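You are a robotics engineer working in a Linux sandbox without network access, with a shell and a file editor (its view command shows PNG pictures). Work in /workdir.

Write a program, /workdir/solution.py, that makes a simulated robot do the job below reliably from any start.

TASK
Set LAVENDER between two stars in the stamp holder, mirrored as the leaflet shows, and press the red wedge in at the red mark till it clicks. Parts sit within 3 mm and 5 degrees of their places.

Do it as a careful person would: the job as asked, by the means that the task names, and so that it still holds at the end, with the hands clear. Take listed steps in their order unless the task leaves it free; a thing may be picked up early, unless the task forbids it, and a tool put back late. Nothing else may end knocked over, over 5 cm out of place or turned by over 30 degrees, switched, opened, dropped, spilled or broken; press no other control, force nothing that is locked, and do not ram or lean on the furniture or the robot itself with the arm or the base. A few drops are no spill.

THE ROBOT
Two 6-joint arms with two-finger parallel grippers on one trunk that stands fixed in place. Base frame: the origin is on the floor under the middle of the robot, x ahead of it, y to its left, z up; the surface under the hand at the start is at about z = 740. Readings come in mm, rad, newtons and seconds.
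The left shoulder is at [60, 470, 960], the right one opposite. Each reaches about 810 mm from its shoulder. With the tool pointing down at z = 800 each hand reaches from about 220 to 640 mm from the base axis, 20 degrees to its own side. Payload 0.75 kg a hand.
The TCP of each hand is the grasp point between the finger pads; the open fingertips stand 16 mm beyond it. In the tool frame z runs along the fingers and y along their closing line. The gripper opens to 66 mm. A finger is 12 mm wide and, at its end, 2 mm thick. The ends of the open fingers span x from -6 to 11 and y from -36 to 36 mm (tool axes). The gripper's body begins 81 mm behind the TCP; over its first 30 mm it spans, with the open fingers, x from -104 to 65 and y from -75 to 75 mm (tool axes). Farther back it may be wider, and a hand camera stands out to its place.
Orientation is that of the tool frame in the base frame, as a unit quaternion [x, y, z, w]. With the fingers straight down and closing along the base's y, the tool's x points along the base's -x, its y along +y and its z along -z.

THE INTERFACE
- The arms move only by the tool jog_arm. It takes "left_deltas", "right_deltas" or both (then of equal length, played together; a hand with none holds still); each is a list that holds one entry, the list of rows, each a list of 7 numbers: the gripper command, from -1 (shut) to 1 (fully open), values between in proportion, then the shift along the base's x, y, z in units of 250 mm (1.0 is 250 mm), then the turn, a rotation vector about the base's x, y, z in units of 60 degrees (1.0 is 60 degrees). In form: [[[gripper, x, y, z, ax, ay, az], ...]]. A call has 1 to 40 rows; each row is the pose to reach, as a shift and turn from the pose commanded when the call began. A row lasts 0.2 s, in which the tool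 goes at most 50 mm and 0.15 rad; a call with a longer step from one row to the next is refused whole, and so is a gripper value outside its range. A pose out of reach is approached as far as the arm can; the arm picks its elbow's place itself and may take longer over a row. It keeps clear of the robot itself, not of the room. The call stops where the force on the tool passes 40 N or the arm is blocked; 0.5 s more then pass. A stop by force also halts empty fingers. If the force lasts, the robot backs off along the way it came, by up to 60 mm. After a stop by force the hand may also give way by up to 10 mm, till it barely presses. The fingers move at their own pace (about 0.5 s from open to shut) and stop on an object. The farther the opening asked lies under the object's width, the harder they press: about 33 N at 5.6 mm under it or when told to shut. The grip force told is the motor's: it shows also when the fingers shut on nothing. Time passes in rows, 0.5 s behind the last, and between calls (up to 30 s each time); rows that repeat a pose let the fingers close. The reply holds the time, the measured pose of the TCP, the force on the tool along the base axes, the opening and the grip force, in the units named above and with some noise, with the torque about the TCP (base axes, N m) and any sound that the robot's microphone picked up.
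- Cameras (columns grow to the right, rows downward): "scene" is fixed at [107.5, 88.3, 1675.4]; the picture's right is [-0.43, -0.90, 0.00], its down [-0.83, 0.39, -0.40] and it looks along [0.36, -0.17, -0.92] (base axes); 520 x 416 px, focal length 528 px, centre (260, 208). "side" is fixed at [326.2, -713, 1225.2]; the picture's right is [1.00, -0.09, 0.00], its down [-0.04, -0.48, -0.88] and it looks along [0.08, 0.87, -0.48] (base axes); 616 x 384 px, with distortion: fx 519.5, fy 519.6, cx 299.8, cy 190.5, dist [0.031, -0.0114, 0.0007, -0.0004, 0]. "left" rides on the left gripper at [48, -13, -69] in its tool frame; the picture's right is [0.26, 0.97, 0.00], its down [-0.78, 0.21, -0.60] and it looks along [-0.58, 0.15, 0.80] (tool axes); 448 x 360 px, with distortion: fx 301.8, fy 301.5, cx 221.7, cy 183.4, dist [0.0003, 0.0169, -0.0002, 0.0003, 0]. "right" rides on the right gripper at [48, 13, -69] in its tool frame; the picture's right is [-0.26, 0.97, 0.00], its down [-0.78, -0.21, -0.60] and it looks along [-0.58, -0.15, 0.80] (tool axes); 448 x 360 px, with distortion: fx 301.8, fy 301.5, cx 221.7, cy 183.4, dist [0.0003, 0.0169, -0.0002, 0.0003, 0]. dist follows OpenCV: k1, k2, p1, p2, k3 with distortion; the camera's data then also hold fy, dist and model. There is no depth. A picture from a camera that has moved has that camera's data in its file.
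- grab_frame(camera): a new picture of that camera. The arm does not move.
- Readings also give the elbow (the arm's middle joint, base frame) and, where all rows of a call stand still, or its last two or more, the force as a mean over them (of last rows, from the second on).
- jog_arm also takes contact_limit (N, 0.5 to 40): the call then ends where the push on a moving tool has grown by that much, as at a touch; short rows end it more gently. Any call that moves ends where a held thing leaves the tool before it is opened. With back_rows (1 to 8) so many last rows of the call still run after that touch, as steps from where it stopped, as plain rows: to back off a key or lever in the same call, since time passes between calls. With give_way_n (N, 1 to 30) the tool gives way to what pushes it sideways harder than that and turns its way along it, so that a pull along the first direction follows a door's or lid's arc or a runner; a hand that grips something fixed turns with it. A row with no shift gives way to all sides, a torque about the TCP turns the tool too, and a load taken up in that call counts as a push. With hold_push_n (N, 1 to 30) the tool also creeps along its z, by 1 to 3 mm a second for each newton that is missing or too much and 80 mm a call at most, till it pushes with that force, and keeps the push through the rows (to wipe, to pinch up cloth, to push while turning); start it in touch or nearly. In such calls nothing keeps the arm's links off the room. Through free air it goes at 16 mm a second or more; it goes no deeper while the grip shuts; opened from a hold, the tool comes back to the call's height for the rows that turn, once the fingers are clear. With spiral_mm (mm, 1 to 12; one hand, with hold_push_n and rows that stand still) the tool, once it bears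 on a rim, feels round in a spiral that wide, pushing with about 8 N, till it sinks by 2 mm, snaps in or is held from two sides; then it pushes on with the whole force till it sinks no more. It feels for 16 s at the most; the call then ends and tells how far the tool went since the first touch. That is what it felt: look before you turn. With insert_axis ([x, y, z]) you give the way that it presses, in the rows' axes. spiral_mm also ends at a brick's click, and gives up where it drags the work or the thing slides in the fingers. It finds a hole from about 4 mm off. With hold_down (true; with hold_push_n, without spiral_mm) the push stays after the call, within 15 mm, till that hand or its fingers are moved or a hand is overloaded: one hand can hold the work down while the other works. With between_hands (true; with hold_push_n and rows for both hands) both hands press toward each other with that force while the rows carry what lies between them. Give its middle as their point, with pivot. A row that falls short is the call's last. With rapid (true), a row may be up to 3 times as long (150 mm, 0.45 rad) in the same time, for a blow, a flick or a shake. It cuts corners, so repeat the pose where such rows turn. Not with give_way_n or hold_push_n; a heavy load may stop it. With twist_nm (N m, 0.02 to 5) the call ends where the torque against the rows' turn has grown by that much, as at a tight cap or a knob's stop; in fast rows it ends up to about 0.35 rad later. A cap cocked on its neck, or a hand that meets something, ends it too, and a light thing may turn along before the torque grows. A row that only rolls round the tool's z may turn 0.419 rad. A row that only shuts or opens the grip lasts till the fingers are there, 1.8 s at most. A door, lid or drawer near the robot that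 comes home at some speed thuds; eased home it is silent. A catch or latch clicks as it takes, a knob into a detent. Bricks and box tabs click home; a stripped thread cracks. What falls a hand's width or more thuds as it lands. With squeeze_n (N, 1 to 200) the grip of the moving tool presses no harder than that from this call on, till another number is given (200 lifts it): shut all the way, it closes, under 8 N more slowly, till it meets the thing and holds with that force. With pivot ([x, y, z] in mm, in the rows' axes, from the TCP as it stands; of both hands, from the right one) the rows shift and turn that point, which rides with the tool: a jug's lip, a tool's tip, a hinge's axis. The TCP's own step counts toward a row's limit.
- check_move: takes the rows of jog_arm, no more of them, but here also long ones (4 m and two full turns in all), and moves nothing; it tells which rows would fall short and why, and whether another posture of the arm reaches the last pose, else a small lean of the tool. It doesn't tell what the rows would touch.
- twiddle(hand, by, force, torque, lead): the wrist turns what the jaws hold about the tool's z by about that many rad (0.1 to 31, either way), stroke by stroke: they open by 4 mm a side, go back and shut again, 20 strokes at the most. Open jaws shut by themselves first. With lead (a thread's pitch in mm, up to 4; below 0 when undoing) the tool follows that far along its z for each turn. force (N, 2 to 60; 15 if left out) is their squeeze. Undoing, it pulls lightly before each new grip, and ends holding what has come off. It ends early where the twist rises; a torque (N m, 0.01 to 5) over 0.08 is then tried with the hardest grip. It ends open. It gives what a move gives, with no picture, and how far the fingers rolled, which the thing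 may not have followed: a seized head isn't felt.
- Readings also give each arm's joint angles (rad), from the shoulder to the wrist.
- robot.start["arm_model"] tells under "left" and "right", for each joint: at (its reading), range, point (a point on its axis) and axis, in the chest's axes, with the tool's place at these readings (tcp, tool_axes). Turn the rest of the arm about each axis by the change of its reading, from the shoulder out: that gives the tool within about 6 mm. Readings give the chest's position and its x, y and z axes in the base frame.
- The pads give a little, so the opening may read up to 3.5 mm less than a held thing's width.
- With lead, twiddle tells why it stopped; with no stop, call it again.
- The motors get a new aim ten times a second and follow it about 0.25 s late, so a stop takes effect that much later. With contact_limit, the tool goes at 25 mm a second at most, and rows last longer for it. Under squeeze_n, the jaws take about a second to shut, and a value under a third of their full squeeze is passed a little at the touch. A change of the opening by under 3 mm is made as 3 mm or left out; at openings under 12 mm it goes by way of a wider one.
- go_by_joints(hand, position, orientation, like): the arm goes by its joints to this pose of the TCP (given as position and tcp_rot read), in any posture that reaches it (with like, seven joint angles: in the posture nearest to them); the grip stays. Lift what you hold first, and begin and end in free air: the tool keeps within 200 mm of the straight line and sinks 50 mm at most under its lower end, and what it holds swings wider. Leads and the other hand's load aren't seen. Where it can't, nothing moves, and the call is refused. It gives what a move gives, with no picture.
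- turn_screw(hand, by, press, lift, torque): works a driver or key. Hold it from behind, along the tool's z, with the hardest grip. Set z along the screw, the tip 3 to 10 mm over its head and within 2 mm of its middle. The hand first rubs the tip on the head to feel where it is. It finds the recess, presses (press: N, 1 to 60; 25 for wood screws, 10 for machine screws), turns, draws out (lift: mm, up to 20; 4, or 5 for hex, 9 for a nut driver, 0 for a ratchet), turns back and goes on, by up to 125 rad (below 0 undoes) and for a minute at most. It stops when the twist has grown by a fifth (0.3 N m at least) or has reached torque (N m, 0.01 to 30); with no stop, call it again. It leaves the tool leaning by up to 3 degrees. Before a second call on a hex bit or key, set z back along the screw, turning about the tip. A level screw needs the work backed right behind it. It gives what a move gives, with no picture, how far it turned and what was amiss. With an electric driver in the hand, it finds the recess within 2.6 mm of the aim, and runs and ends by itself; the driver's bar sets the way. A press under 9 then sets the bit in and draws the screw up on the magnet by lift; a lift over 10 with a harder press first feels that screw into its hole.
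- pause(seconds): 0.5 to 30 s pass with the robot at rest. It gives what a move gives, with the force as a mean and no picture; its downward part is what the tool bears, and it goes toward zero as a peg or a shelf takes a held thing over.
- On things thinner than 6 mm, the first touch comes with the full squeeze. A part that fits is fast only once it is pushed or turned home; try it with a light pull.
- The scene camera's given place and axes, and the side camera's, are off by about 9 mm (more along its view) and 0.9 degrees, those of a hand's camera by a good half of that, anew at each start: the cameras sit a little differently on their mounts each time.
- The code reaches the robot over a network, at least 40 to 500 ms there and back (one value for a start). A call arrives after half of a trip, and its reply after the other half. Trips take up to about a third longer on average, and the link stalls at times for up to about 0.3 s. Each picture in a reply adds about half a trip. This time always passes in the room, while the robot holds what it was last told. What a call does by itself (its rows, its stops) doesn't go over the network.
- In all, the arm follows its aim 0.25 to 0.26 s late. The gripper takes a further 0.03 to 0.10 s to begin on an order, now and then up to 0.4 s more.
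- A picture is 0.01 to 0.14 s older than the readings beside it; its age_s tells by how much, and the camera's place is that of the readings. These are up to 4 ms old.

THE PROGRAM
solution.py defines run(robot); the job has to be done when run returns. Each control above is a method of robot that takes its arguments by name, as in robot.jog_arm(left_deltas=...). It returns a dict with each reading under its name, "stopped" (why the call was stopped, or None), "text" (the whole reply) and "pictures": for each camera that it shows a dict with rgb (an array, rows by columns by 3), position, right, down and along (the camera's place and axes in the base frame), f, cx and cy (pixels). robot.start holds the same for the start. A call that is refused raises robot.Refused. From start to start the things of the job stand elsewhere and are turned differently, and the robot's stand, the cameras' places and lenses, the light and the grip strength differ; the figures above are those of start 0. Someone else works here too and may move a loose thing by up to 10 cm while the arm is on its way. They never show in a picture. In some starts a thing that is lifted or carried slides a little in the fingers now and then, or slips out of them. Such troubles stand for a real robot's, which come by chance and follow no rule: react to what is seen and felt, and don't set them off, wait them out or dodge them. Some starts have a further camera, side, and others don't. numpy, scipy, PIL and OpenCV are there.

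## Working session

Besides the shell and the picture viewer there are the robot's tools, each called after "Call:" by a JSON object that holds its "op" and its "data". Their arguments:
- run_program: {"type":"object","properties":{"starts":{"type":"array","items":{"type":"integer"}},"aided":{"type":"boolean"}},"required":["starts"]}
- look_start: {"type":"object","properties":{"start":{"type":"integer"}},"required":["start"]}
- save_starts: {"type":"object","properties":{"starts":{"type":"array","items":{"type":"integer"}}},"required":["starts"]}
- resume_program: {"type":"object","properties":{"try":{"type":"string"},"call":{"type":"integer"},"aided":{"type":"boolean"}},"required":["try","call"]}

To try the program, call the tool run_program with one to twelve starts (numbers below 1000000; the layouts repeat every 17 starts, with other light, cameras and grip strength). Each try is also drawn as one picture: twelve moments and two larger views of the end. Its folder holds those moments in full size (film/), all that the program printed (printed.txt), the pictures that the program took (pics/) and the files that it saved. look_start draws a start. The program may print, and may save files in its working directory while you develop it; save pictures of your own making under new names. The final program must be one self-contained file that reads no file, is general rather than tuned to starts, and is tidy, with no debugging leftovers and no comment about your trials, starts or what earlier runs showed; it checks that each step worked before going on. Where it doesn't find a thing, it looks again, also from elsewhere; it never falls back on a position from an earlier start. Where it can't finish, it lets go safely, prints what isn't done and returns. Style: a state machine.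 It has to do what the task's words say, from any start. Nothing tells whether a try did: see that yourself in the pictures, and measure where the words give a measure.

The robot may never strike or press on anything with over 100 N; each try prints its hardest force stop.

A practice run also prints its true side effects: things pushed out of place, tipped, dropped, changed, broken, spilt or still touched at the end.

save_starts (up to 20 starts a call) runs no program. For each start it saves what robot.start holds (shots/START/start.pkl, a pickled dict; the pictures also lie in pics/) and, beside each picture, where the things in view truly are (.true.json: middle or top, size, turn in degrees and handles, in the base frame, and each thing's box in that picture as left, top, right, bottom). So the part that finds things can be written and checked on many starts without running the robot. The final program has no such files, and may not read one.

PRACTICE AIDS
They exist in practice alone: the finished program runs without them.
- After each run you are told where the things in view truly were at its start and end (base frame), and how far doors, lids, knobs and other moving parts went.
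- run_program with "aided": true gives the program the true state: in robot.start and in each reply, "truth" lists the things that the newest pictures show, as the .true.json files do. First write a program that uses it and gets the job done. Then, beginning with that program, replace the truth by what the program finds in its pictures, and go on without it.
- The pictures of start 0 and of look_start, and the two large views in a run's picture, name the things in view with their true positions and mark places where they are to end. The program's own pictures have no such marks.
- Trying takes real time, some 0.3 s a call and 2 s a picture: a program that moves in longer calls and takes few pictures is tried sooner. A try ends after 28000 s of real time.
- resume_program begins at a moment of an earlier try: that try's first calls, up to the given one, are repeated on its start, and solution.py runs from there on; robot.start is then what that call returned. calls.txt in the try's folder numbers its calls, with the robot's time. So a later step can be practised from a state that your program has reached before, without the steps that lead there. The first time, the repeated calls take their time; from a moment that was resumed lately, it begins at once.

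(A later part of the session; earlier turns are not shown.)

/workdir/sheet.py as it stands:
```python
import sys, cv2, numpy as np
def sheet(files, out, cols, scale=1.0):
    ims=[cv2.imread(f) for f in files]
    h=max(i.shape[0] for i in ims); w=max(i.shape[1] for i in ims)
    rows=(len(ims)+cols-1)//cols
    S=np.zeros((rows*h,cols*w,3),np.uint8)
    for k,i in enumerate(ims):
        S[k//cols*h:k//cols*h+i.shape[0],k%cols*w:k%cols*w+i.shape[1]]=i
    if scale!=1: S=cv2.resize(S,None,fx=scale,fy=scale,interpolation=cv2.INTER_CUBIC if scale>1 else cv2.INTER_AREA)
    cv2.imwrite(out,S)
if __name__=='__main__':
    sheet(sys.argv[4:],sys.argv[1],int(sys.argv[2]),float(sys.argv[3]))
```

View /workdir/v/a.png

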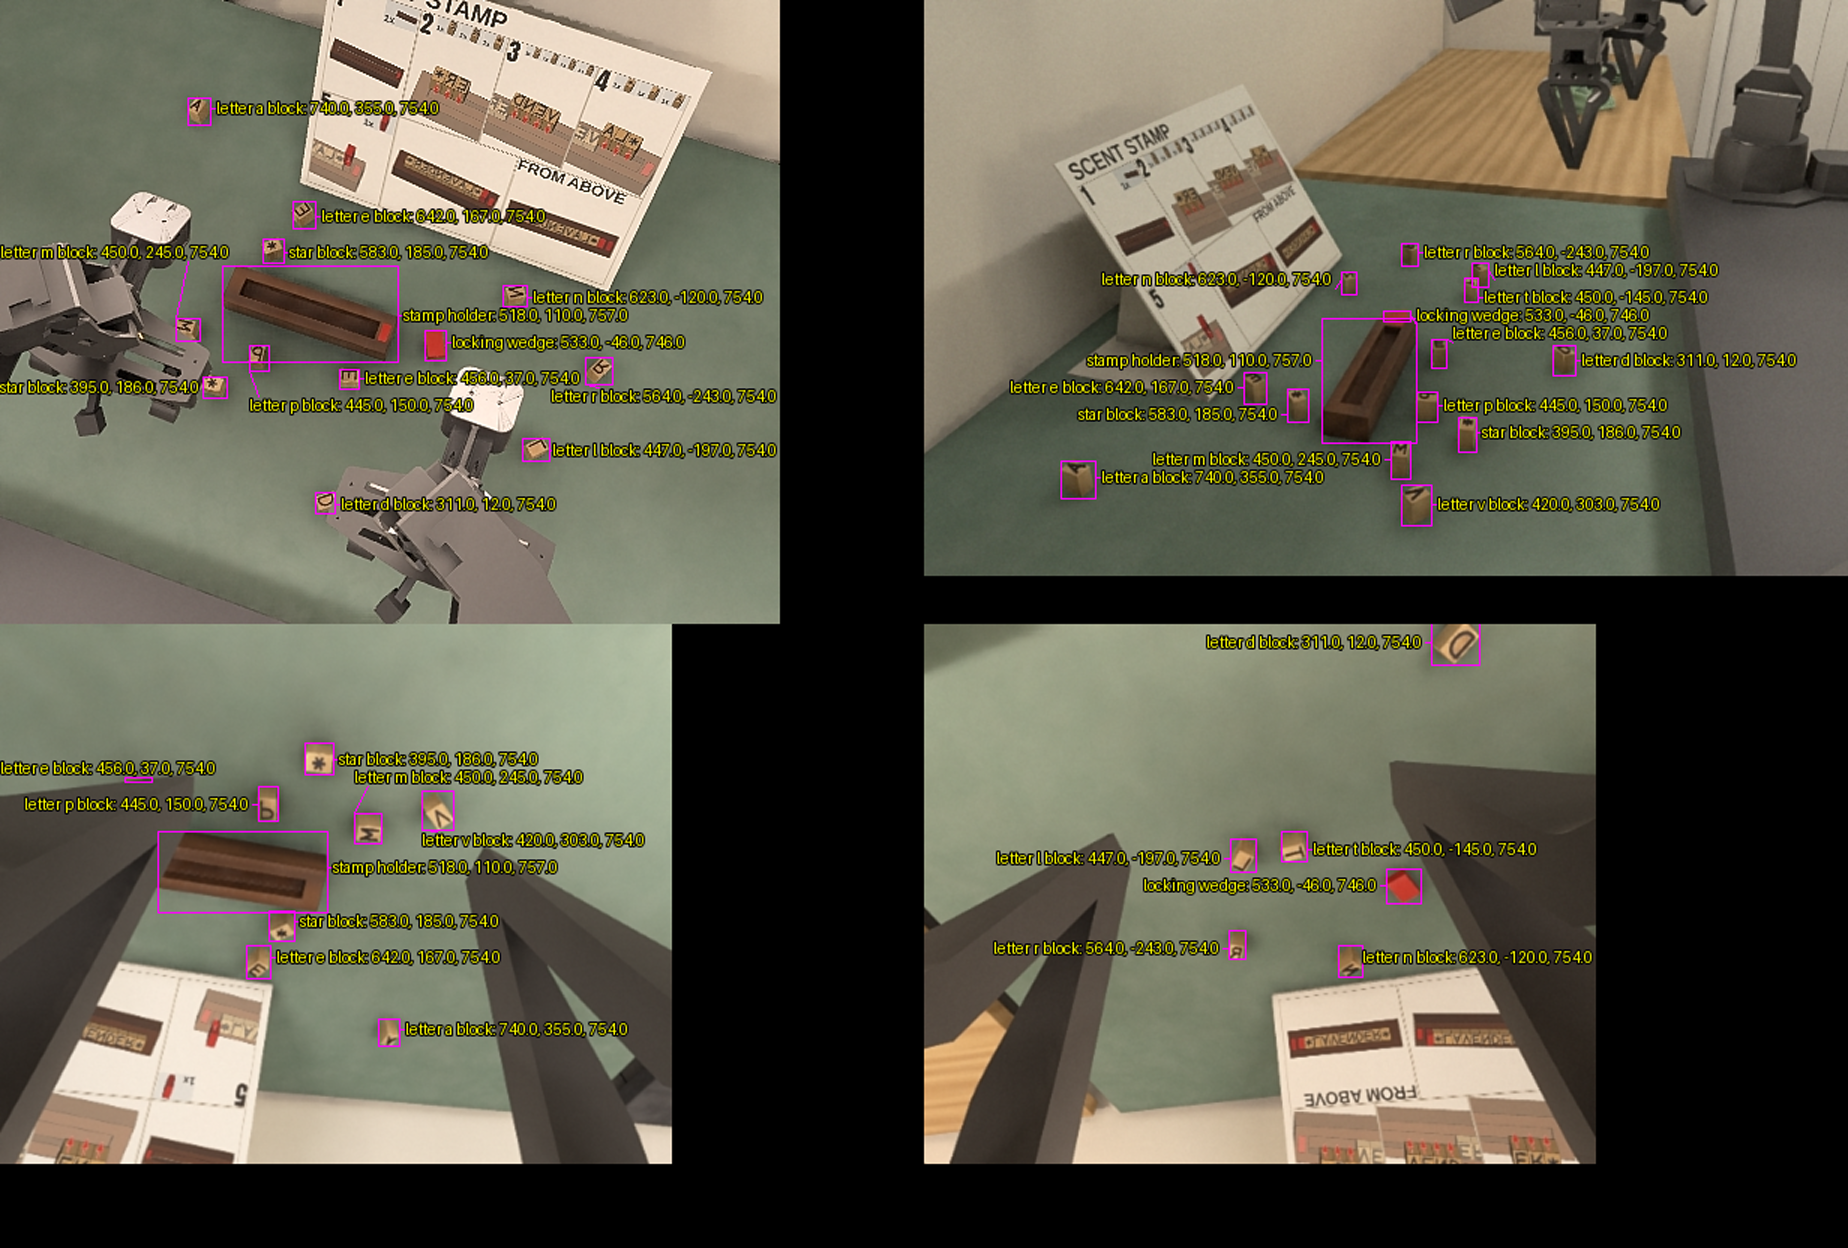

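View /workdir/v/b.png

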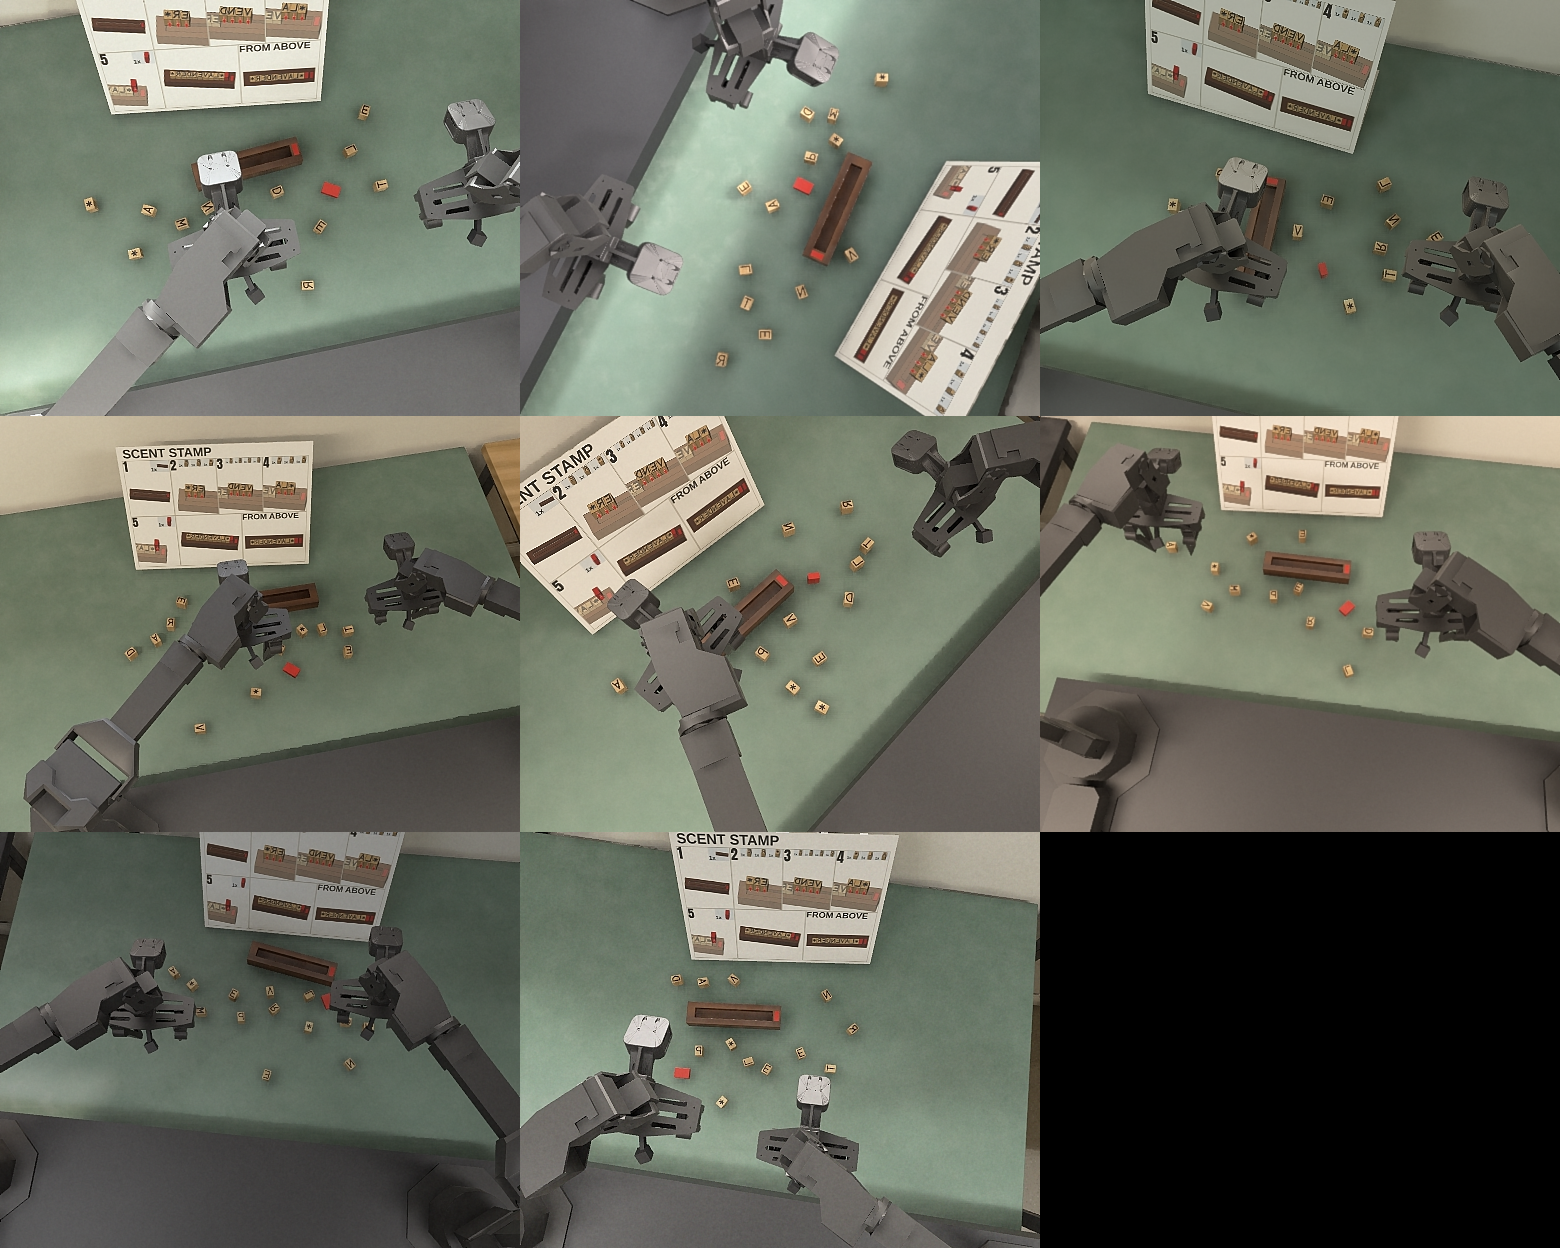

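View /workdir/v/c.png

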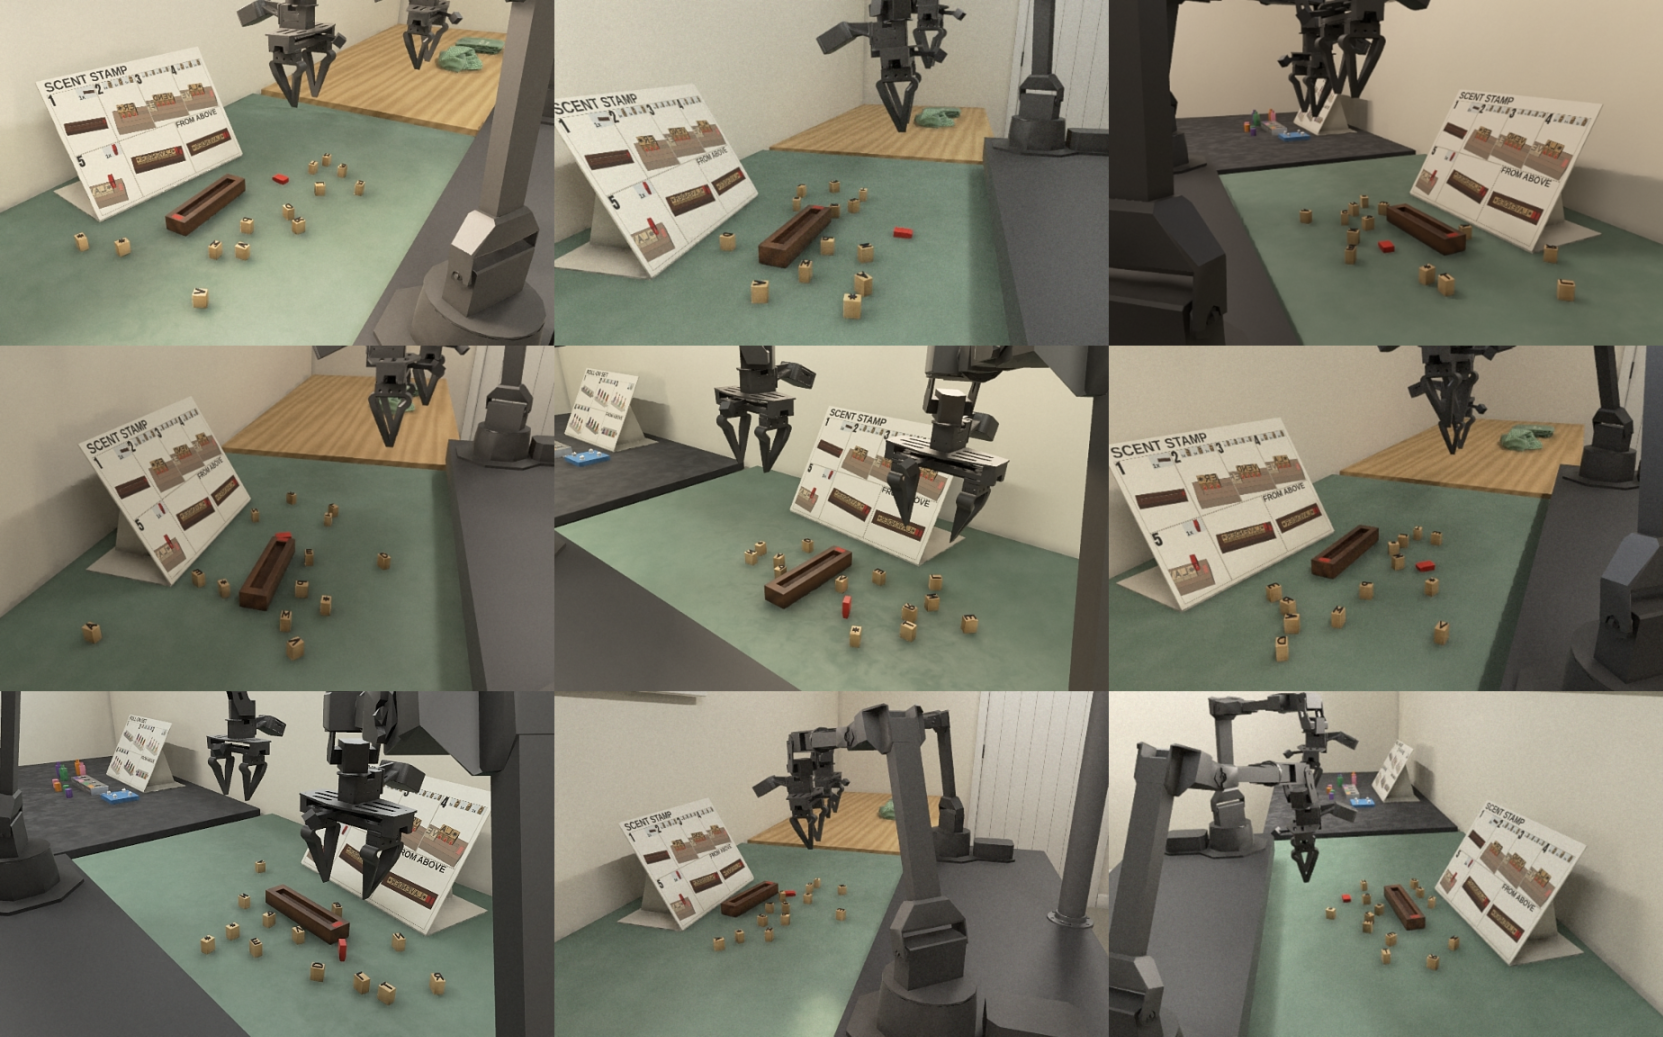

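```bash
cd /workdir; cat > devlib.py <<'E'
import numpy as np, pickle, math, time
from scipy.spatial.transform import Rotation as Rot
def down(yaw_deg, pitch_deg=0):
    # yaw 0: tool x along -x
    R0=np.array([[-1,0,0],[0,1,0],[0,0,-1.]])
    return Rot.from_euler('z',yaw_deg,degrees=True).as_matrix()@R0@Rot.from_euler('y',pitch_deg,degrees=True).as_matrix()
class Dev:
    def __init__(s,robot):
        s.r=robot; s.last=robot.start; s.log=[('start',{},robot.start)]; s.grip={'left':1.,'right':1.}
    def call(s,name,**k):
        t=time.time()
        o=getattr(s.r,name)(**k)
        s.log.append((name,k,o))
        if 'left_position' in o: s.last=o
        return o
    def pose(s,h):
        return np.array(s.last[h+'_position'],float),Rot.from_quat(s.last[h+'_tcp_rot']).as_matrix()
    def jog(s,h,dp,dr=(0,0,0),grip=None,speed=30,hold=1,**k):
        dp=np.array(dp,float);dr=np.array(dr,float)
        if grip is not None: s.grip[h]=grip
        n=int(max(1,math.ceil(np.linalg.norm(dp)/speed),math.ceil(np.linalg.norm(dr)/0.14)))
        rows=[[s.grip[h]]+list(dp*min(1,(i+1)/n)/250)+list(dr*min(1,(i+1)/n)/(math.pi/3)) for i in range(n+hold)]
        return s.call('jog_arm',**{h+'_deltas':[[[float(x) for x in r] for r in rows]]},**k)
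    def goto(s,h,p,R,it=2,**k):
        for i in range(it):
            p0,R0=s.pose(h)
            o=s.jog(h,np.array(p)-p0,Rot.from_matrix(R@R0.T).as_rotvec(),**k)
            p1,R1=s.pose(h)
            print('goto',h,np.round(p,1),'err',np.round(p1-p,1),np.round(np.degrees(Rot.from_matrix(R1@R.T).as_rotvec()),2),'F',o[h+'_wrist_force'],o['stopped'],'t',o['clock'],list(o.get('pictures',{})))
        return o
    def pic(s,c): return s.call('grab_frame',camera=c)
    def save(s): pickle.dump(s.log,open('log.pkl','wb'))
E
cat > mk.sh <<'E'
#!/bin/bash
cat devlib.py $1 > solution.py
E
chmod +x mk.sh
cat > e1.py <<'E'
def run(robot):
    d=Dev(robot)
    o=d.goto('left',[300,330,1000],down(0),1)
    print(o['text']); print(o.keys())
    o=d.pic('scene'); print(o['text']); print(o.keys())
    d.goto('right',[500,-10,900],down(0)); d.pic('right')
    d.goto('right',[530,2,830],down(10)); d.pic('right')
    d.goto('right',[530,2,830],down(100)); d.pic('right')
    d.goto('right',[540,-60,810],down(100),3); d.pic('right')
    d.goto('right',[520,60,810],down(100),3); d.pic('right')
    d.goto('right',[520,60,850],down(10),1)
    d.goto('right',[540,-70,810],down(10),3); d.pic('right')
    d.goto('right',[540,-50,900],down(0,25),2); d.pic('right')
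    d.goto('right',[540,-50,900],down(0,-25),2); d.pic('right')
    d.goto('right',[340,-51,830],down(31),2); d.pic('right')
    d.goto('right',[340,-51,790],down(31),2); d.pic('right')
    d.goto('right',[340,-51,800],down(121),2); d.pic('right')
    d.goto('right',[340,-51,800],down(-59),2); d.pic('right')
    for g in (0.3,0,-0.33,-0.6,-1):
        o=d.jog('right',[0,0,0],grip=g); print(g,o['right_width'],o['right_gripper_force']); d.pic('right')
    d.save()
E
./mk.sh e1.py
```

```text
(no output)
```

Call:
{"op": "run_program", "data": {"starts": [0], "aided": true}}

```text
start 0: the program ran to its end; ended at 51 s after 52 calls; force stops 0; side effects: none; picture: runs/003_start0/film.png
truly, at the start (base frame, mm): stamp holder middle [530.0, 2.0, 757.0], turned -80.0 degrees; star block middle [438.0, -52.0, 754.0], turned 51.0 degrees; letter r block middle [620.0, -69.0, 754.0], turned 168.0 degrees; letter e block middle [473.0, -149.0, 754.0], turned 131.0 degrees; letter d block middle [305.0, 257.0, 754.0], turned 131.0 degrees; letter n block middle [359.0, -213.0, 754.0], turned 34.0 degrees; letter e block middle [407.0, 17.0, 754.0], turned 56.0 degrees; letter v block middle [349.0, 52.0, 754.0], turned -79.0 degrees; letter a block middle [522.0, 242.0, 754.0], turned 146.0 degrees; letter l block middle [355.0, -149.0, 754.0], turned 16.0 degrees; star block middle [433.0, 274.0, 754.0], turned 109.0 degrees; locking wedge middle [340.0, -51.0, 746.0], turned 31.0 degrees; letter t block middle [450.0, -195.0, 754.0], turned 2.0 degrees; letter p block middle [445.0, 100.0, 754.0], turned -81.0 degrees; letter m block middle [450.0, 195.0, 754.0], turned -173.0 degrees
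truly, at the end (base frame, mm): stamp holder middle [530.0, 2.0, 757.0], turned -80.0 degrees; star block middle [438.0, -52.0, 754.0], turned 51.0 degrees; letter r block middle [620.0, -69.0, 754.0], turned 168.0 degrees; letter e block middle [473.0, -149.0, 754.0], turned 131.0 degrees; letter d block middle [305.0, 257.0, 754.0], turned 131.0 degrees; letter n block middle [359.0, -213.0, 754.0], turned 34.0 degrees; letter e block middle [407.0, 17.0, 754.0], turned 56.0 degrees; letter v block middle [349.0, 52.0, 754.0], turned -79.0 degrees; letter a block middle [522.0, 242.0, 754.0], turned 146.0 degrees; letter l block middle [355.0, -149.0, 754.0], turned 16.0 degrees; star block middle [433.0, 274.0, 754.0], turned 109.0 degrees; locking wedge middle [340.0, -51.0, 746.0], turned 31.0 degrees; letter p block middle [445.0, 100.0, 754.0], turned -81.0 degrees; letter t block middle [450.0, -195.0, 754.0], turned 2.0 degrees; letter m block middle [450.0, 195.0, 754.0], turned -173.0 degrees; stamp leaflet middle [764.0, 6.0, 873.0], turned -86.0 degrees
9.4 []
goto right [530   2 830] err [-57.6 -55.5  85.3] [ 1.8e-01  2.0e-02 -9.3e+01] F [-1.0, -0.9, 1.1] None t 10.4 []
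goto right [540 -60 810] err [-64.5   6.2  83.2] [ -0.49   0.58 -80.66] F [3.2, 3.4, 0.4] None t 11.9 []
goto right [540 -60 810] err [-57.3   3.4  76.6] [-6.000e-02  6.900e-01 -6.951e+01] F [-4.9, -3.7, 0.8] None t 13.1 []
goto right [540 -60 810] err [-54.4   3.5  74.4] [  0.37   0.63 -65.3 ] F [-2.5, -1.9, 1.5] None t 13.9 []
goto right [520  60 810] err [ -34.9 -116.4   68.3] [ 2.000e-02  7.700e-01 -6.436e+01] F [-0.5, 0.7, 0.4] None t 15.1 []
goto right [520  60 810] err [ -34.9 -115.7   68.9] [  0.17   0.96 -63.16] F [-3.0, -0.9, 0.9] None t 16.0 []
goto right [520  60 810] err [ -34.3 -115.3   67.8] [  0.25   1.05 -62.29] F [-1.3, -1.9, 1.3] None t 16.9 []
goto right [520  60 850] err [ -34.3 -115.3   27.7] [ 0.88  0.54 27.7 ] F [-0.8, -1.5, 0.8] None t 18.1 []
goto right [540 -70 810] err [-51.4  14.3  57.1] [ 0.56  0.28 25.02] F [-3.6, -3.8, 1.5] None t 19.0 []
goto right [540 -70 810] err [-44.6   9.9  49. ] [ 0.56  0.17 21.94] F [1.9, 1.2, 1.5] None t 19.9 []
goto right [540 -70 810] err [-40.4   7.5  42.1] [ 0.24 -0.09 17.91] F [-1.6, -0.6, 1.5] None t 20.9 []
goto right [540 -50 900] err [-40.2 -12.4 -48.1] [  6.32 -24.62  27.41] F [-0.4, -0.1, 1.7] None t 22.1 []
goto right [540 -50 900] err [-40.1 -12.4 -48.3] [  6.32 -24.62  27.41] F [-0.6, -0.6, 1.2] None t 23.1 []
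goto right [540 -50 900] err [  3.   -3.8 -15.7] [-1.19  0.65  0.09] F [10.7, 10.9, -0.6] None t 25.2 []
goto right [540 -50 900] err [ 0.2 -1.6 -6.3] [-0.9   0.63 -0.2 ] F [2.6, 3.4, -2.3] None t 26.6 []
goto right [340 -51 830] err [ 0.3  0.3 14.3] [ 1.56 -0.04 -1.68] F [4.7, 6.5, -1.5] None t 29.3 []
goto right [340 -51 830] err [-0.9 -0.6 10. ] [ 0.94  0.02 -0.26] F [-3.0, -4.2, 0.1] None t 30.4 []
goto right [340 -51 790] err [2.  0.4 2.9] [ 0.2  -0.3   0.43] F [-0.2, -0.6, 1.7] None t 32.0 []
goto right [340 -51 790] err [0.2 0.7 0. ] [-0.08 -0.14  0.58] F [-0.8, -1.5, 1.1] None t 33.1 []
goto right [340 -51 800] err [-6.6 -3.  -9.8] [-1.19  1.86 -0.75] F [-3.0, -3.2, -1.3] None t 36.8 []
goto right [340 -51 800] err [-1.4 -0.7 -6.2] [-0.84  0.61  0.18] F [0.3, 0.3, -2.9] None t 38.0 []
goto right [340 -51 800] err [ 3.1  2.6 10.3] [ -3.14   1.91 -71.54] F [-4.5, -6.6, 1.0] None t 42.0 []
goto right [340 -51 800] err [ 2.7  3.5 10.1] [ -3.19   1.81 -71.03] F [-4.3, -6.1, 1.3] None t 42.9 []
0.3 43.0 0.0
0 33.0 0.0
-0.33 22.1 0.0
-0.6 13.0 0.0
-1 0.0 26.0
```

```bash
cd /workdir; ls runs/003_start0 runs/003_start0/pics | head -30; head -70 runs/003_start0/printed.txt | cut -c1-400; head -20 runs/003_start0/calls.txt | cut -c1-200; python3 - <<'E'
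import pickle
L=pickle.load(open('runs/003_start0/log.pkl','rb'))
for i,(n,k,o) in enumerate(L):
    if n=='jog_arm':
        t=[l for l in o['text'].split('\n') if not l.startswith(('left_','right_','chest','clock'))]
        if t and i in (3,4,6,7,9,13,38): print(i,t, o['right_joint angles'])
E
```

```text
runs/003_start0:
calls.txt
film
film.png
log.pkl
pics
printed.txt
solution.py

runs/003_start0/pics:
000_left.json
000_left.png
000_right.json
000_right.png
000_scene.json
000_scene.png
000_side.json
000_side.png
002_scene.json
002_scene.png
005_right.json
005_right.png
009_right.json
009_right.png
012_right.json
012_right.png
017_right.json
017_right.png
021_right.json
021_right.png
goto left [ 300  330 1000] err [ 0.  -1.9  4.1] [-0.34  0.23 -0.11] F [3.8, -2.7, 1.4] None t 2.5 []
clock: 2.5
left_position: [300.0, 328.1, 1004.1]
left_tcp_rot: [0.001, 1.0, -0.003, -0.002]
left_wrist_force: [3.8, -2.7, 1.4]
left_ft_torque: [0.09, 0.05, 0.05]
left_width: 65.9
left_gripper_force: 0.1
left_joint angles: [0.527, -0.244, 0.0, 2.021, 0.009, 1.365, 0.524]
left_elbow: [46.9, 477.1, 1265.0]
right_position: [371.9, -187.9, 1021.1]
right_tcp_rot: [-0.003, 1.0, -0.009, -0.01]
right_wrist_force: [-2.2, -1.7, -0.8]
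right_ft_torque: [0.04, -0.03, -0.03]
right_width: 65.9
right_gripper_force: 0.0
right_joint angles: [0.735, 0.23, 0.0, 1.4, 0.002, 1.538, 0.73]
right_elbow: [154.0, -385.1, 1238.9]
left joints allow a turn about the tool's z of: [3.491, -2.443]
chest position: [0.1, 0.1, 959.8]
chest axes: [[1.0, 0.0, 0.0], [0.0, 1.0, 0.0], [0.0, 0.0, 1.0]]
dict_keys(['stopped', 'text', 'clock', 'left_position', 'left_tcp_rot', 'left_wrist_force', 'left_ft_torque', 'left_width', 'left_gripper_force', 'left_joint angles', 'left_elbow', 'right_position', 'right_tcp_rot', 'right_wrist_force', 'right_ft_torque', 'right_width', 'right_gripper_force', 'right_joint angles', 'right_elbow', "left joints allow a turn about the tool's z of", 'chest position', '
taken
dict_keys(['stopped', 'text', 'taken', 'truth', 'pictures'])
goto right [500 -10 900] err [-31.5 -48.3  22.5] [-0.46  0.57  0.23] F [-3.9, -4.6, -1.0] None t 5.0 []
goto right [500 -10 900] err [-30.5 -47.2  24.3] [-0.23  0.23  0.34] F [-3.8, -4.8, 0.0] None t 5.9 []
goto right [530   2 830] err [-59.6 -57.8  92.8] [-0.01  0.11 -9.66] F [-2.3, -2.3, 1.1] None t 7.1 []
goto right [530   2 830] err [-59.  -57.1  92.7] [ 0.11  0.01 -9.66] F [-0.7, -1.2, 1.1] None t 8.0 []
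goto right [530   2 830] err [-57.4 -55.6  89.3] [  0.63   0.15 -96.33] F [-0.1, -0.2, 0.3] None t 9.4 []
goto right [530   2 830] err [-57.6 -55.5  85.3] [ 1.8e-01  2.0e-02 -9.3e+01] F [-1.0, -0.9, 1.1] None t 10.4 []
goto right [540 -60 810] err [-64.5   6.2  83.2] [ -0.49   0.58 -80.66] F [3.2, 3.4, 0.4] None t 11.9 []
goto right [540 -60 810] err [-57.3   3.4  76.6] [-6.000e-02  6.900e-01 -6.951e+01] F [-4.9, -3.7, 0.8] None t 13.1 []
goto right [540 -60 810] err [-54.4   3.5  74.4] [  0.37   0.63 -65.3 ] F [-2.5, -1.9, 1.5] None t 13.9 []
goto right [520  60 810] err [ -34.9 -116.4   68.3] [ 2.000e-02  7.700e-01 -6.436e+01] F [-0.5, 0.7, 0.4] None t 15.1 []
goto right [520  60 810] err [ -34.9 -115.7   68.9] [  0.17   0.96 -63.16] F [-3.0, -0.9, 0.9] None t 16.0 []
goto right [520  60 810] err [ -34.3 -115.3   67.8] [  0.25   1.05 -62.29] F [-1.3, -1.9, 1.3] None t 16.9 []
goto right [520  60 850] err [ -34.3 -115.3   27.7] [ 0.88  0.54 27.7 ] F [-0.8, -1.5, 0.8] None t 18.1 []
goto right [540 -70 810] err [-51.4  14.3  57.1] [ 0.56  0.28 25.02] F [-3.6, -3.8, 1.5] None t 19.0 []
goto right [540 -70 810] err [-44.6   9.9  49. ] [ 0.56  0.17 21.94] F [1.9, 1.2, 1.5] None t 19.9 []
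goto right [540 -70 810] err [-40.4   7.5  42.1] [ 0.24 -0.09 17.91] F [-1.6, -0.6, 1.5] None t 20.9 []
goto right [540 -50 900] err [-40.2 -12.4 -48.1] [  6.32 -24.62  27.41] F [-0.4, -0.1, 1.7] None t 22.1 []
goto right [540 -50 900] err [-40.1 -12.4 -48.3] [  6.32 -24.62  27.41] F [-0.6, -0.6, 1.2] None t 23.1 []
goto right [540 -50 900] err [  3.   -3.8 -15.7] [-1.19  0.65  0.09] F [10.7, 10.9, -0.6] None t 25.2 []
goto right [540 -50 900] err [ 0.2 -1.6 -6.3] [-0.9   0.63 -0.2 ] F [2.6, 3.4, -2.3] None t 26.6 []
goto right [340 -51 830] err [ 0.3  0.3 14.3] [ 1.56 -0.04 -1.68] F [4.7, 6.5, -1.5] None t 29.3 []
goto right [340 -51 830] err [-0.9 -0.6 10. ] [ 0.94  0.02 -0.26] F [-3.0, -4.2, 0.1] None t 30.4 []
goto right [340 -51 790] err [2.  0.4 2.9] [ 0.2  -0.3   0.43] F [-0.2, -0.6, 1.7] None t 32.0 []
goto right [340 -51 790] err [0.2 0.7 0. ] [-0.08 -0.14  0.58] F [-0.8, -1.5, 1.1] None t 33.1 []
goto right [340 -51 800] err [-6.6 -3.  -9.8] [-1.19  1.86 -0.75] F [-3.0, -3.2, -1.3] None t 36.8 []
goto right [340 -51 800] err [-1.4 -0.7 -6.2] [-0.84  0.61  0.18] F [0.3, 0.3, -2.9] None t 38.0 []
goto right [340 -51 800] err [ 3.1  2.6 10.3] [ -3.14   1.91 -71.54] F [-4.5, -6.6, 1.0] None t 42.0 []
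goto right [340 -51 800] err [ 2.7  3.5 10.1] [ -3.19   1.81 -71.03] F [-4.3, -6.1, 1.3] None t 42.9 []
0.3 43.0 0.0
0 33.0 0.0
-0.33 22.1 0.0
-0.6 13.0 0.0
-1 0.0 26.0
1 2.5 s jog_arm
2 2.6 s grab_frame
3 5.0 s jog_arm
4 5.9 s jog_arm
5 6.1 s grab_frame
6 7.1 s jog_arm
7 8.0 s jog_arm
8 8.4 s grab_frame
9 9.4 s jog_arm
10 10.4 s jog_arm
11 10.6 s grab_frame
12 11.9 s jog_arm
13 13.1 s jog_arm
14 13.9 s jog_arm
15 14.2 s grab_frame
16 15.1 s jog_arm
17 16.0 s jog_arm
18 16.9 s jog_arm
19 17.1 s grab_frame
20 18.1 s jog_arm
3 ['right hand out of reach, approached as far as the arm can: row 7 (row 7: the arm is stretched; short by 7.0 mm and 0.0 rad)', "right joints allow a turn about the tool's z of: [2.269, -3.84]"] [0.789, 1.047, 0.0, 0.309, 0.002, 1.799, 0.784]
4 ['right hand out of reach, approached as far as the arm can: row 1 (row 1: the arm is stretched; short by 20.0 mm and 0.0 rad)', "right joints allow a turn about the tool's z of: [2.269, -3.84]"] [0.789, 1.052, 0.0, 0.295, 0.002, 1.801, 0.784]
6 ['right hand out of reach, approached as far as the arm can: row 1 (row 1: the arm is stretched; short by 22.0 mm and 0.035 rad)', "right joints allow a turn about the tool's z of: [2.269, -3.84]"] [0.789, 1.077, 0.0, 0.25, 0.002, 1.817, 0.784]
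7 ['right hand out of reach, approached as far as the arm can: row 1 (row 1: the arm is stretched; short by 24.0 mm and 0.035 rad)', "right joints allow a turn about the tool's z of: [2.269, -3.84]"] [0.789, 1.084, 0.0, 0.237, 0.002, 1.82, 0.784]
9 ['right hand out of reach, approached as far as the arm can: row 1 (row 1: the arm is stretched; short by 6.0 mm and 0.07 rad)', "right joints allow a turn about the tool's z of: [2.269, -3.665]"] [0.789, 1.108, 0.0, 0.195, 0.002, 1.827, 0.724]
13 ['right hand out of reach, approached as far as the arm can: row 2 (row 2: the arm is stretched; short by 6.0 mm and 0.07 rad)', "right joints allow a turn about the tool's z of: [2.793, -3.142]"] [0.77, 1.126, 0.0, 0.274, 0.012, 1.745, 0.239]
38 ["right joints allow a turn about the tool's z of: [4.189, -1.92]"] [0.983, 0.737, 0.0, 1.353, 0.0, 1.072, -1.133]
```

```bash
cd /workdir; ls runs/003_start0/pics/*right.png | tr '\n' ' '; P=runs/003_start0/pics; python3 sheet.py v/a.png 3 1.2 $(ls $P/*right.png | sed -n '7p;9p;11p;12p;13p;16p;17p;18p;19p')
```

```text
runs/003_start0/pics/000_right.png runs/003_start0/pics/005_right.png runs/003_start0/pics/009_right.png runs/003_start0/pics/012_right.png runs/003_start0/pics/017_right.png runs/003_start0/pics/021_right.png runs/003_start0/pics/027_right.png runs/003_start0/pics/030_right.png runs/003_start0/pics/034_right.png runs/003_start0/pics/038_right.png runs/003_start0/pics/041_right.png runs/003_start0/pics/045_right.png runs/003_start0/pics/049_right.png runs/003_start0/pics/051_right.png runs/003_start0/pics/053_right.png runs/003_start0/pics/056_right.png runs/003_start0/pics/058_right.png runs/003_start0/pics/060_right.png 
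```

View /workdir/v/a.png

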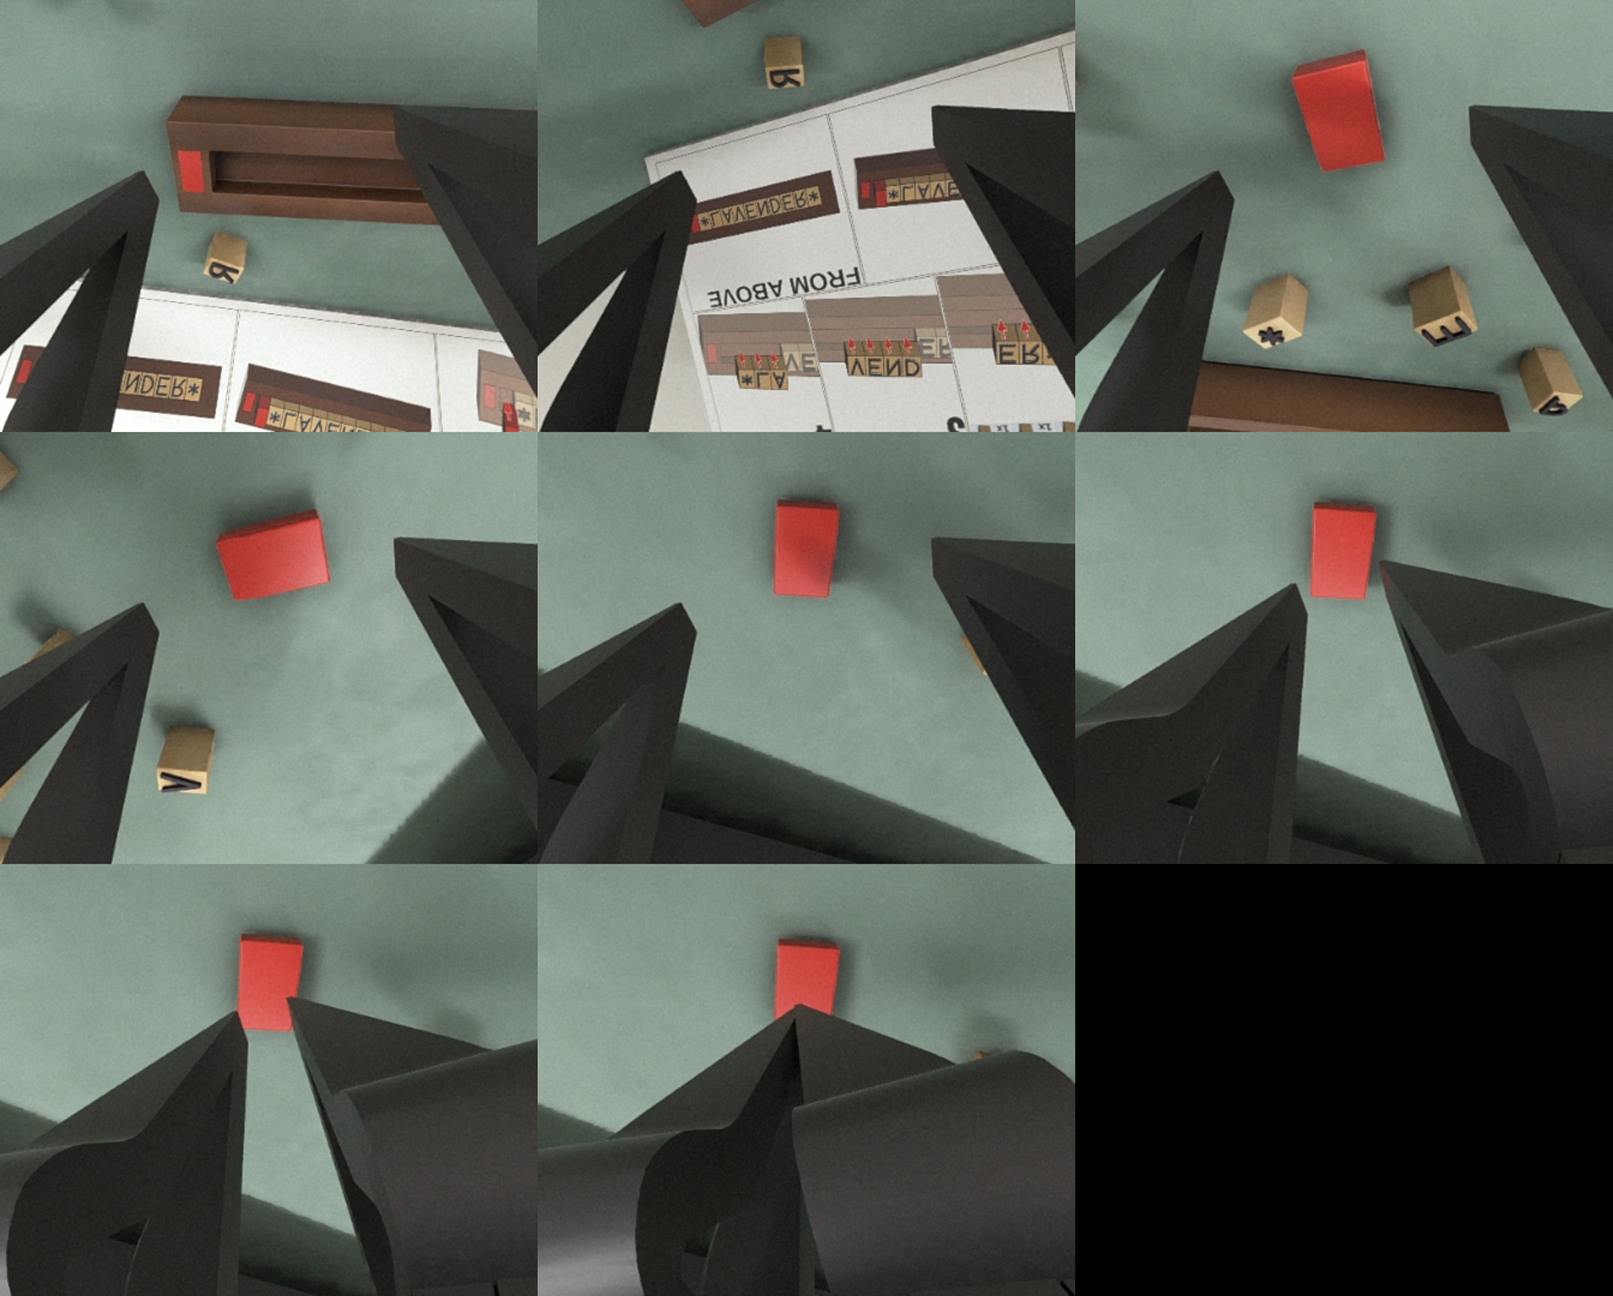

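```bash
cd /workdir; python3 - <<'E'
import cv2,numpy as np
a=cv2.imread('runs/003_start0/pics/027_right.png')[70:250,130:400]
b=cv2.imread('runs/003_start0/pics/034_right.png')[135:215,110:280]
a=cv2.resize(a,None,fx=4,fy=4,interpolation=cv2.INTER_CUBIC); a=(255*(a/255.)**0.7).astype(np.uint8)
b=cv2.resize(b[::-1,::-1],(a.shape[1],int(a.shape[1]*80/170)),interpolation=cv2.INTER_CUBIC)
cv2.imwrite('v/a.png',np.vstack([a,b]))
E
```

```text
(no output)
```

View /workdir/v/a.png

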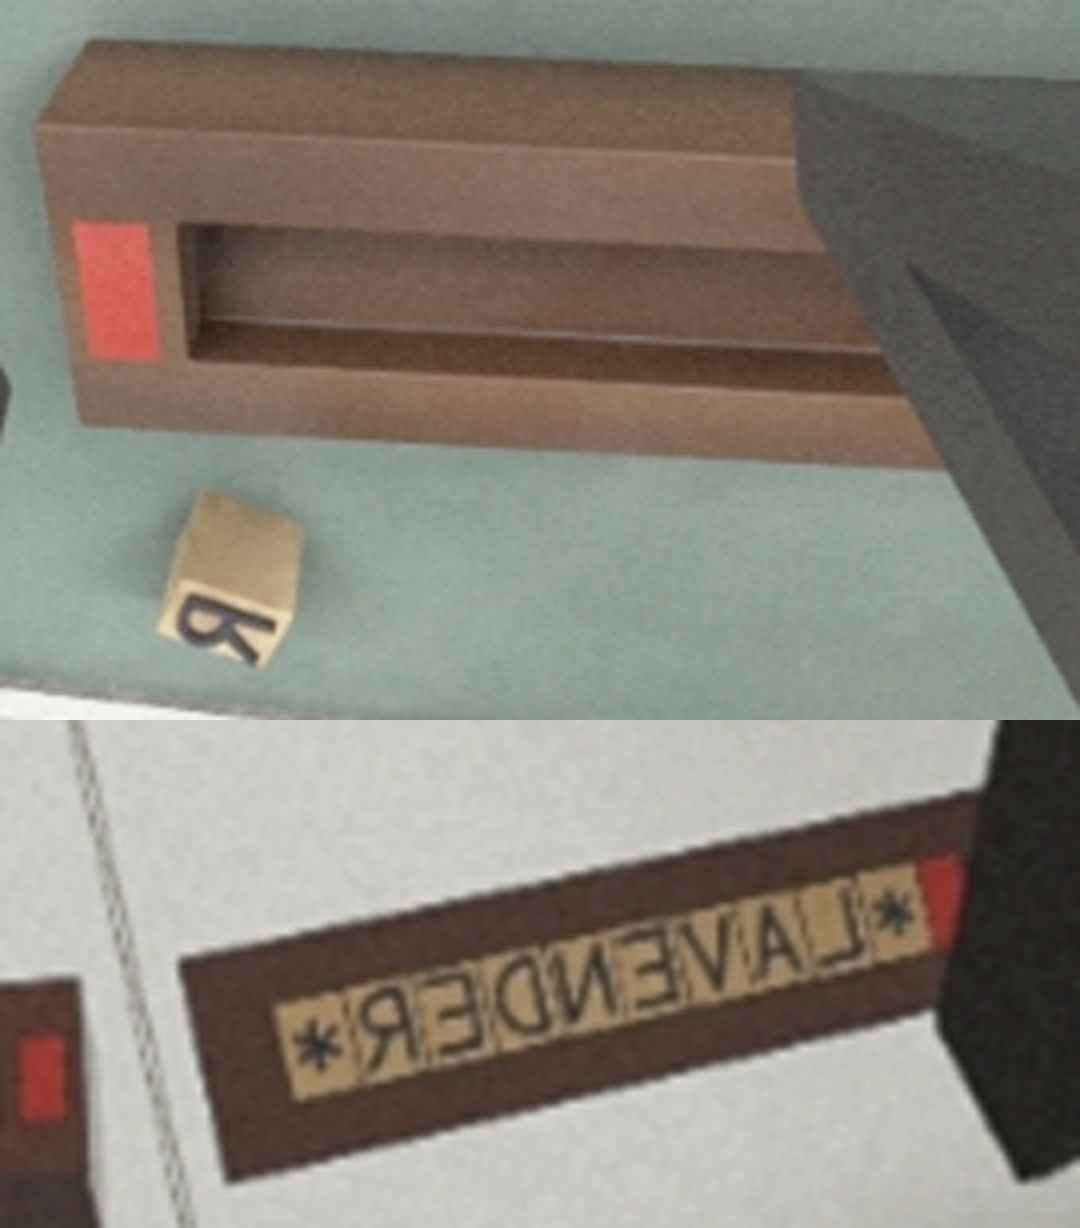

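```bash
cd /workdir; cat > k0.py <<'E'
import pickle,numpy as np
from scipy.spatial.transform import Rotation as Rot
np.set_printoptions(precision=3,suppress=True,linewidth=150)
for s in (0,5):
  d=pickle.load(open(f'shots/{s}/start.pkl','rb'))
  for h in ('left','right'):
    m=d['arm_model'][h]
    R=np.eye(3);t=np.zeros(3)
    for j in range(7):
        a=np.array(m['axis'][j]);p=np.array(m['point'][j])
        if not a.any(): continue
        a/=np.linalg.norm(a)
        print(h,j,R@a,R@p+t)
        Q=Rot.from_rotvec(-a*m['at'][j]).as_matrix()
        t=t+R@(p-Q@p);R=R@Q
    print(R@np.array(m['tcp'])+t,(R@np.array(m['tool_axes']).T).T.tolist().__repr__()[:0], (R@np.array(m['tool_axes']).T).T.ravel())
E
python3 k0.py
```

```text
left 0 [ 0.  0. -1.] [ 60.  470.  -48.1]
left 1 [0. 1. 0.] [ 60. 470.   0.]
left 3 [0. 1. 0.] [119.514 470.06  300.028]
left 4 [ 0. -0. -1.] [119.552 469.98  500.005]
left 5 [ 0.  1. -0.] [119.572 469.98  600.023]
left 6 [-0. -0. -1.] [119.561 470.058 704.751]
[119.538 470.068 799.776]  [ 1.    -0.001  0.001  0.001  1.     0.    -0.001  0.     1.   ]
right 0 [0. 0. 1.] [  60. -470.  -48.]
right 1 [0. 1. 0.] [  60. -470.   -0.]
right 3 [0. 1. 0.] [ 119.532 -469.991  299.953]
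right 4 [ 0. -0.  1.] [ 119.496 -470.019  500.038]
right 5 [0. 1. 0.] [ 119.534 -470.003  599.976]
right 6 [0. 0. 1.] [ 119.553 -470.014  704.703]
[ 119.424 -469.969  799.723]  [ 1.     0.001  0.001 -0.001  1.    -0.    -0.001  0.     1.   ]
left 0 [ 0.  0. -1.] [ 60. 470. -48.]
left 1 [0. 1. 0.] [ 60. 470.   0.]
left 3 [ 0.  1. -0.] [119.555 470.    300.018]
left 4 [-0. -0. -1.] [119.563 470.015 499.941]
left 5 [0. 1. 0.] [119.613 469.992 599.948]
left 6 [-0.  0. -1.] [119.625 470.001 704.672]
[119.563 469.966 799.693]  [ 1.    -0.001  0.001  0.001  1.     0.    -0.001 -0.     1.   ]
right 0 [0. 0. 1.] [  60. -470.  -48.]
right 1 [0. 1. 0.] [  60. -470.    0.]
right 3 [ 0.  1. -0.] [ 119.551 -470.045  299.975]
right 4 [-0. -0.  1.] [ 119.548 -470.035  499.998]
right 5 [0. 1. 0.] [ 119.546 -470.031  600.009]
right 6 [-0.  0.  1.] [ 119.509 -470.011  704.733]
[ 119.44  -470.033  799.755]  [ 1.     0.001  0.001 -0.001  1.     0.    -0.001  0.     1.   ]
```

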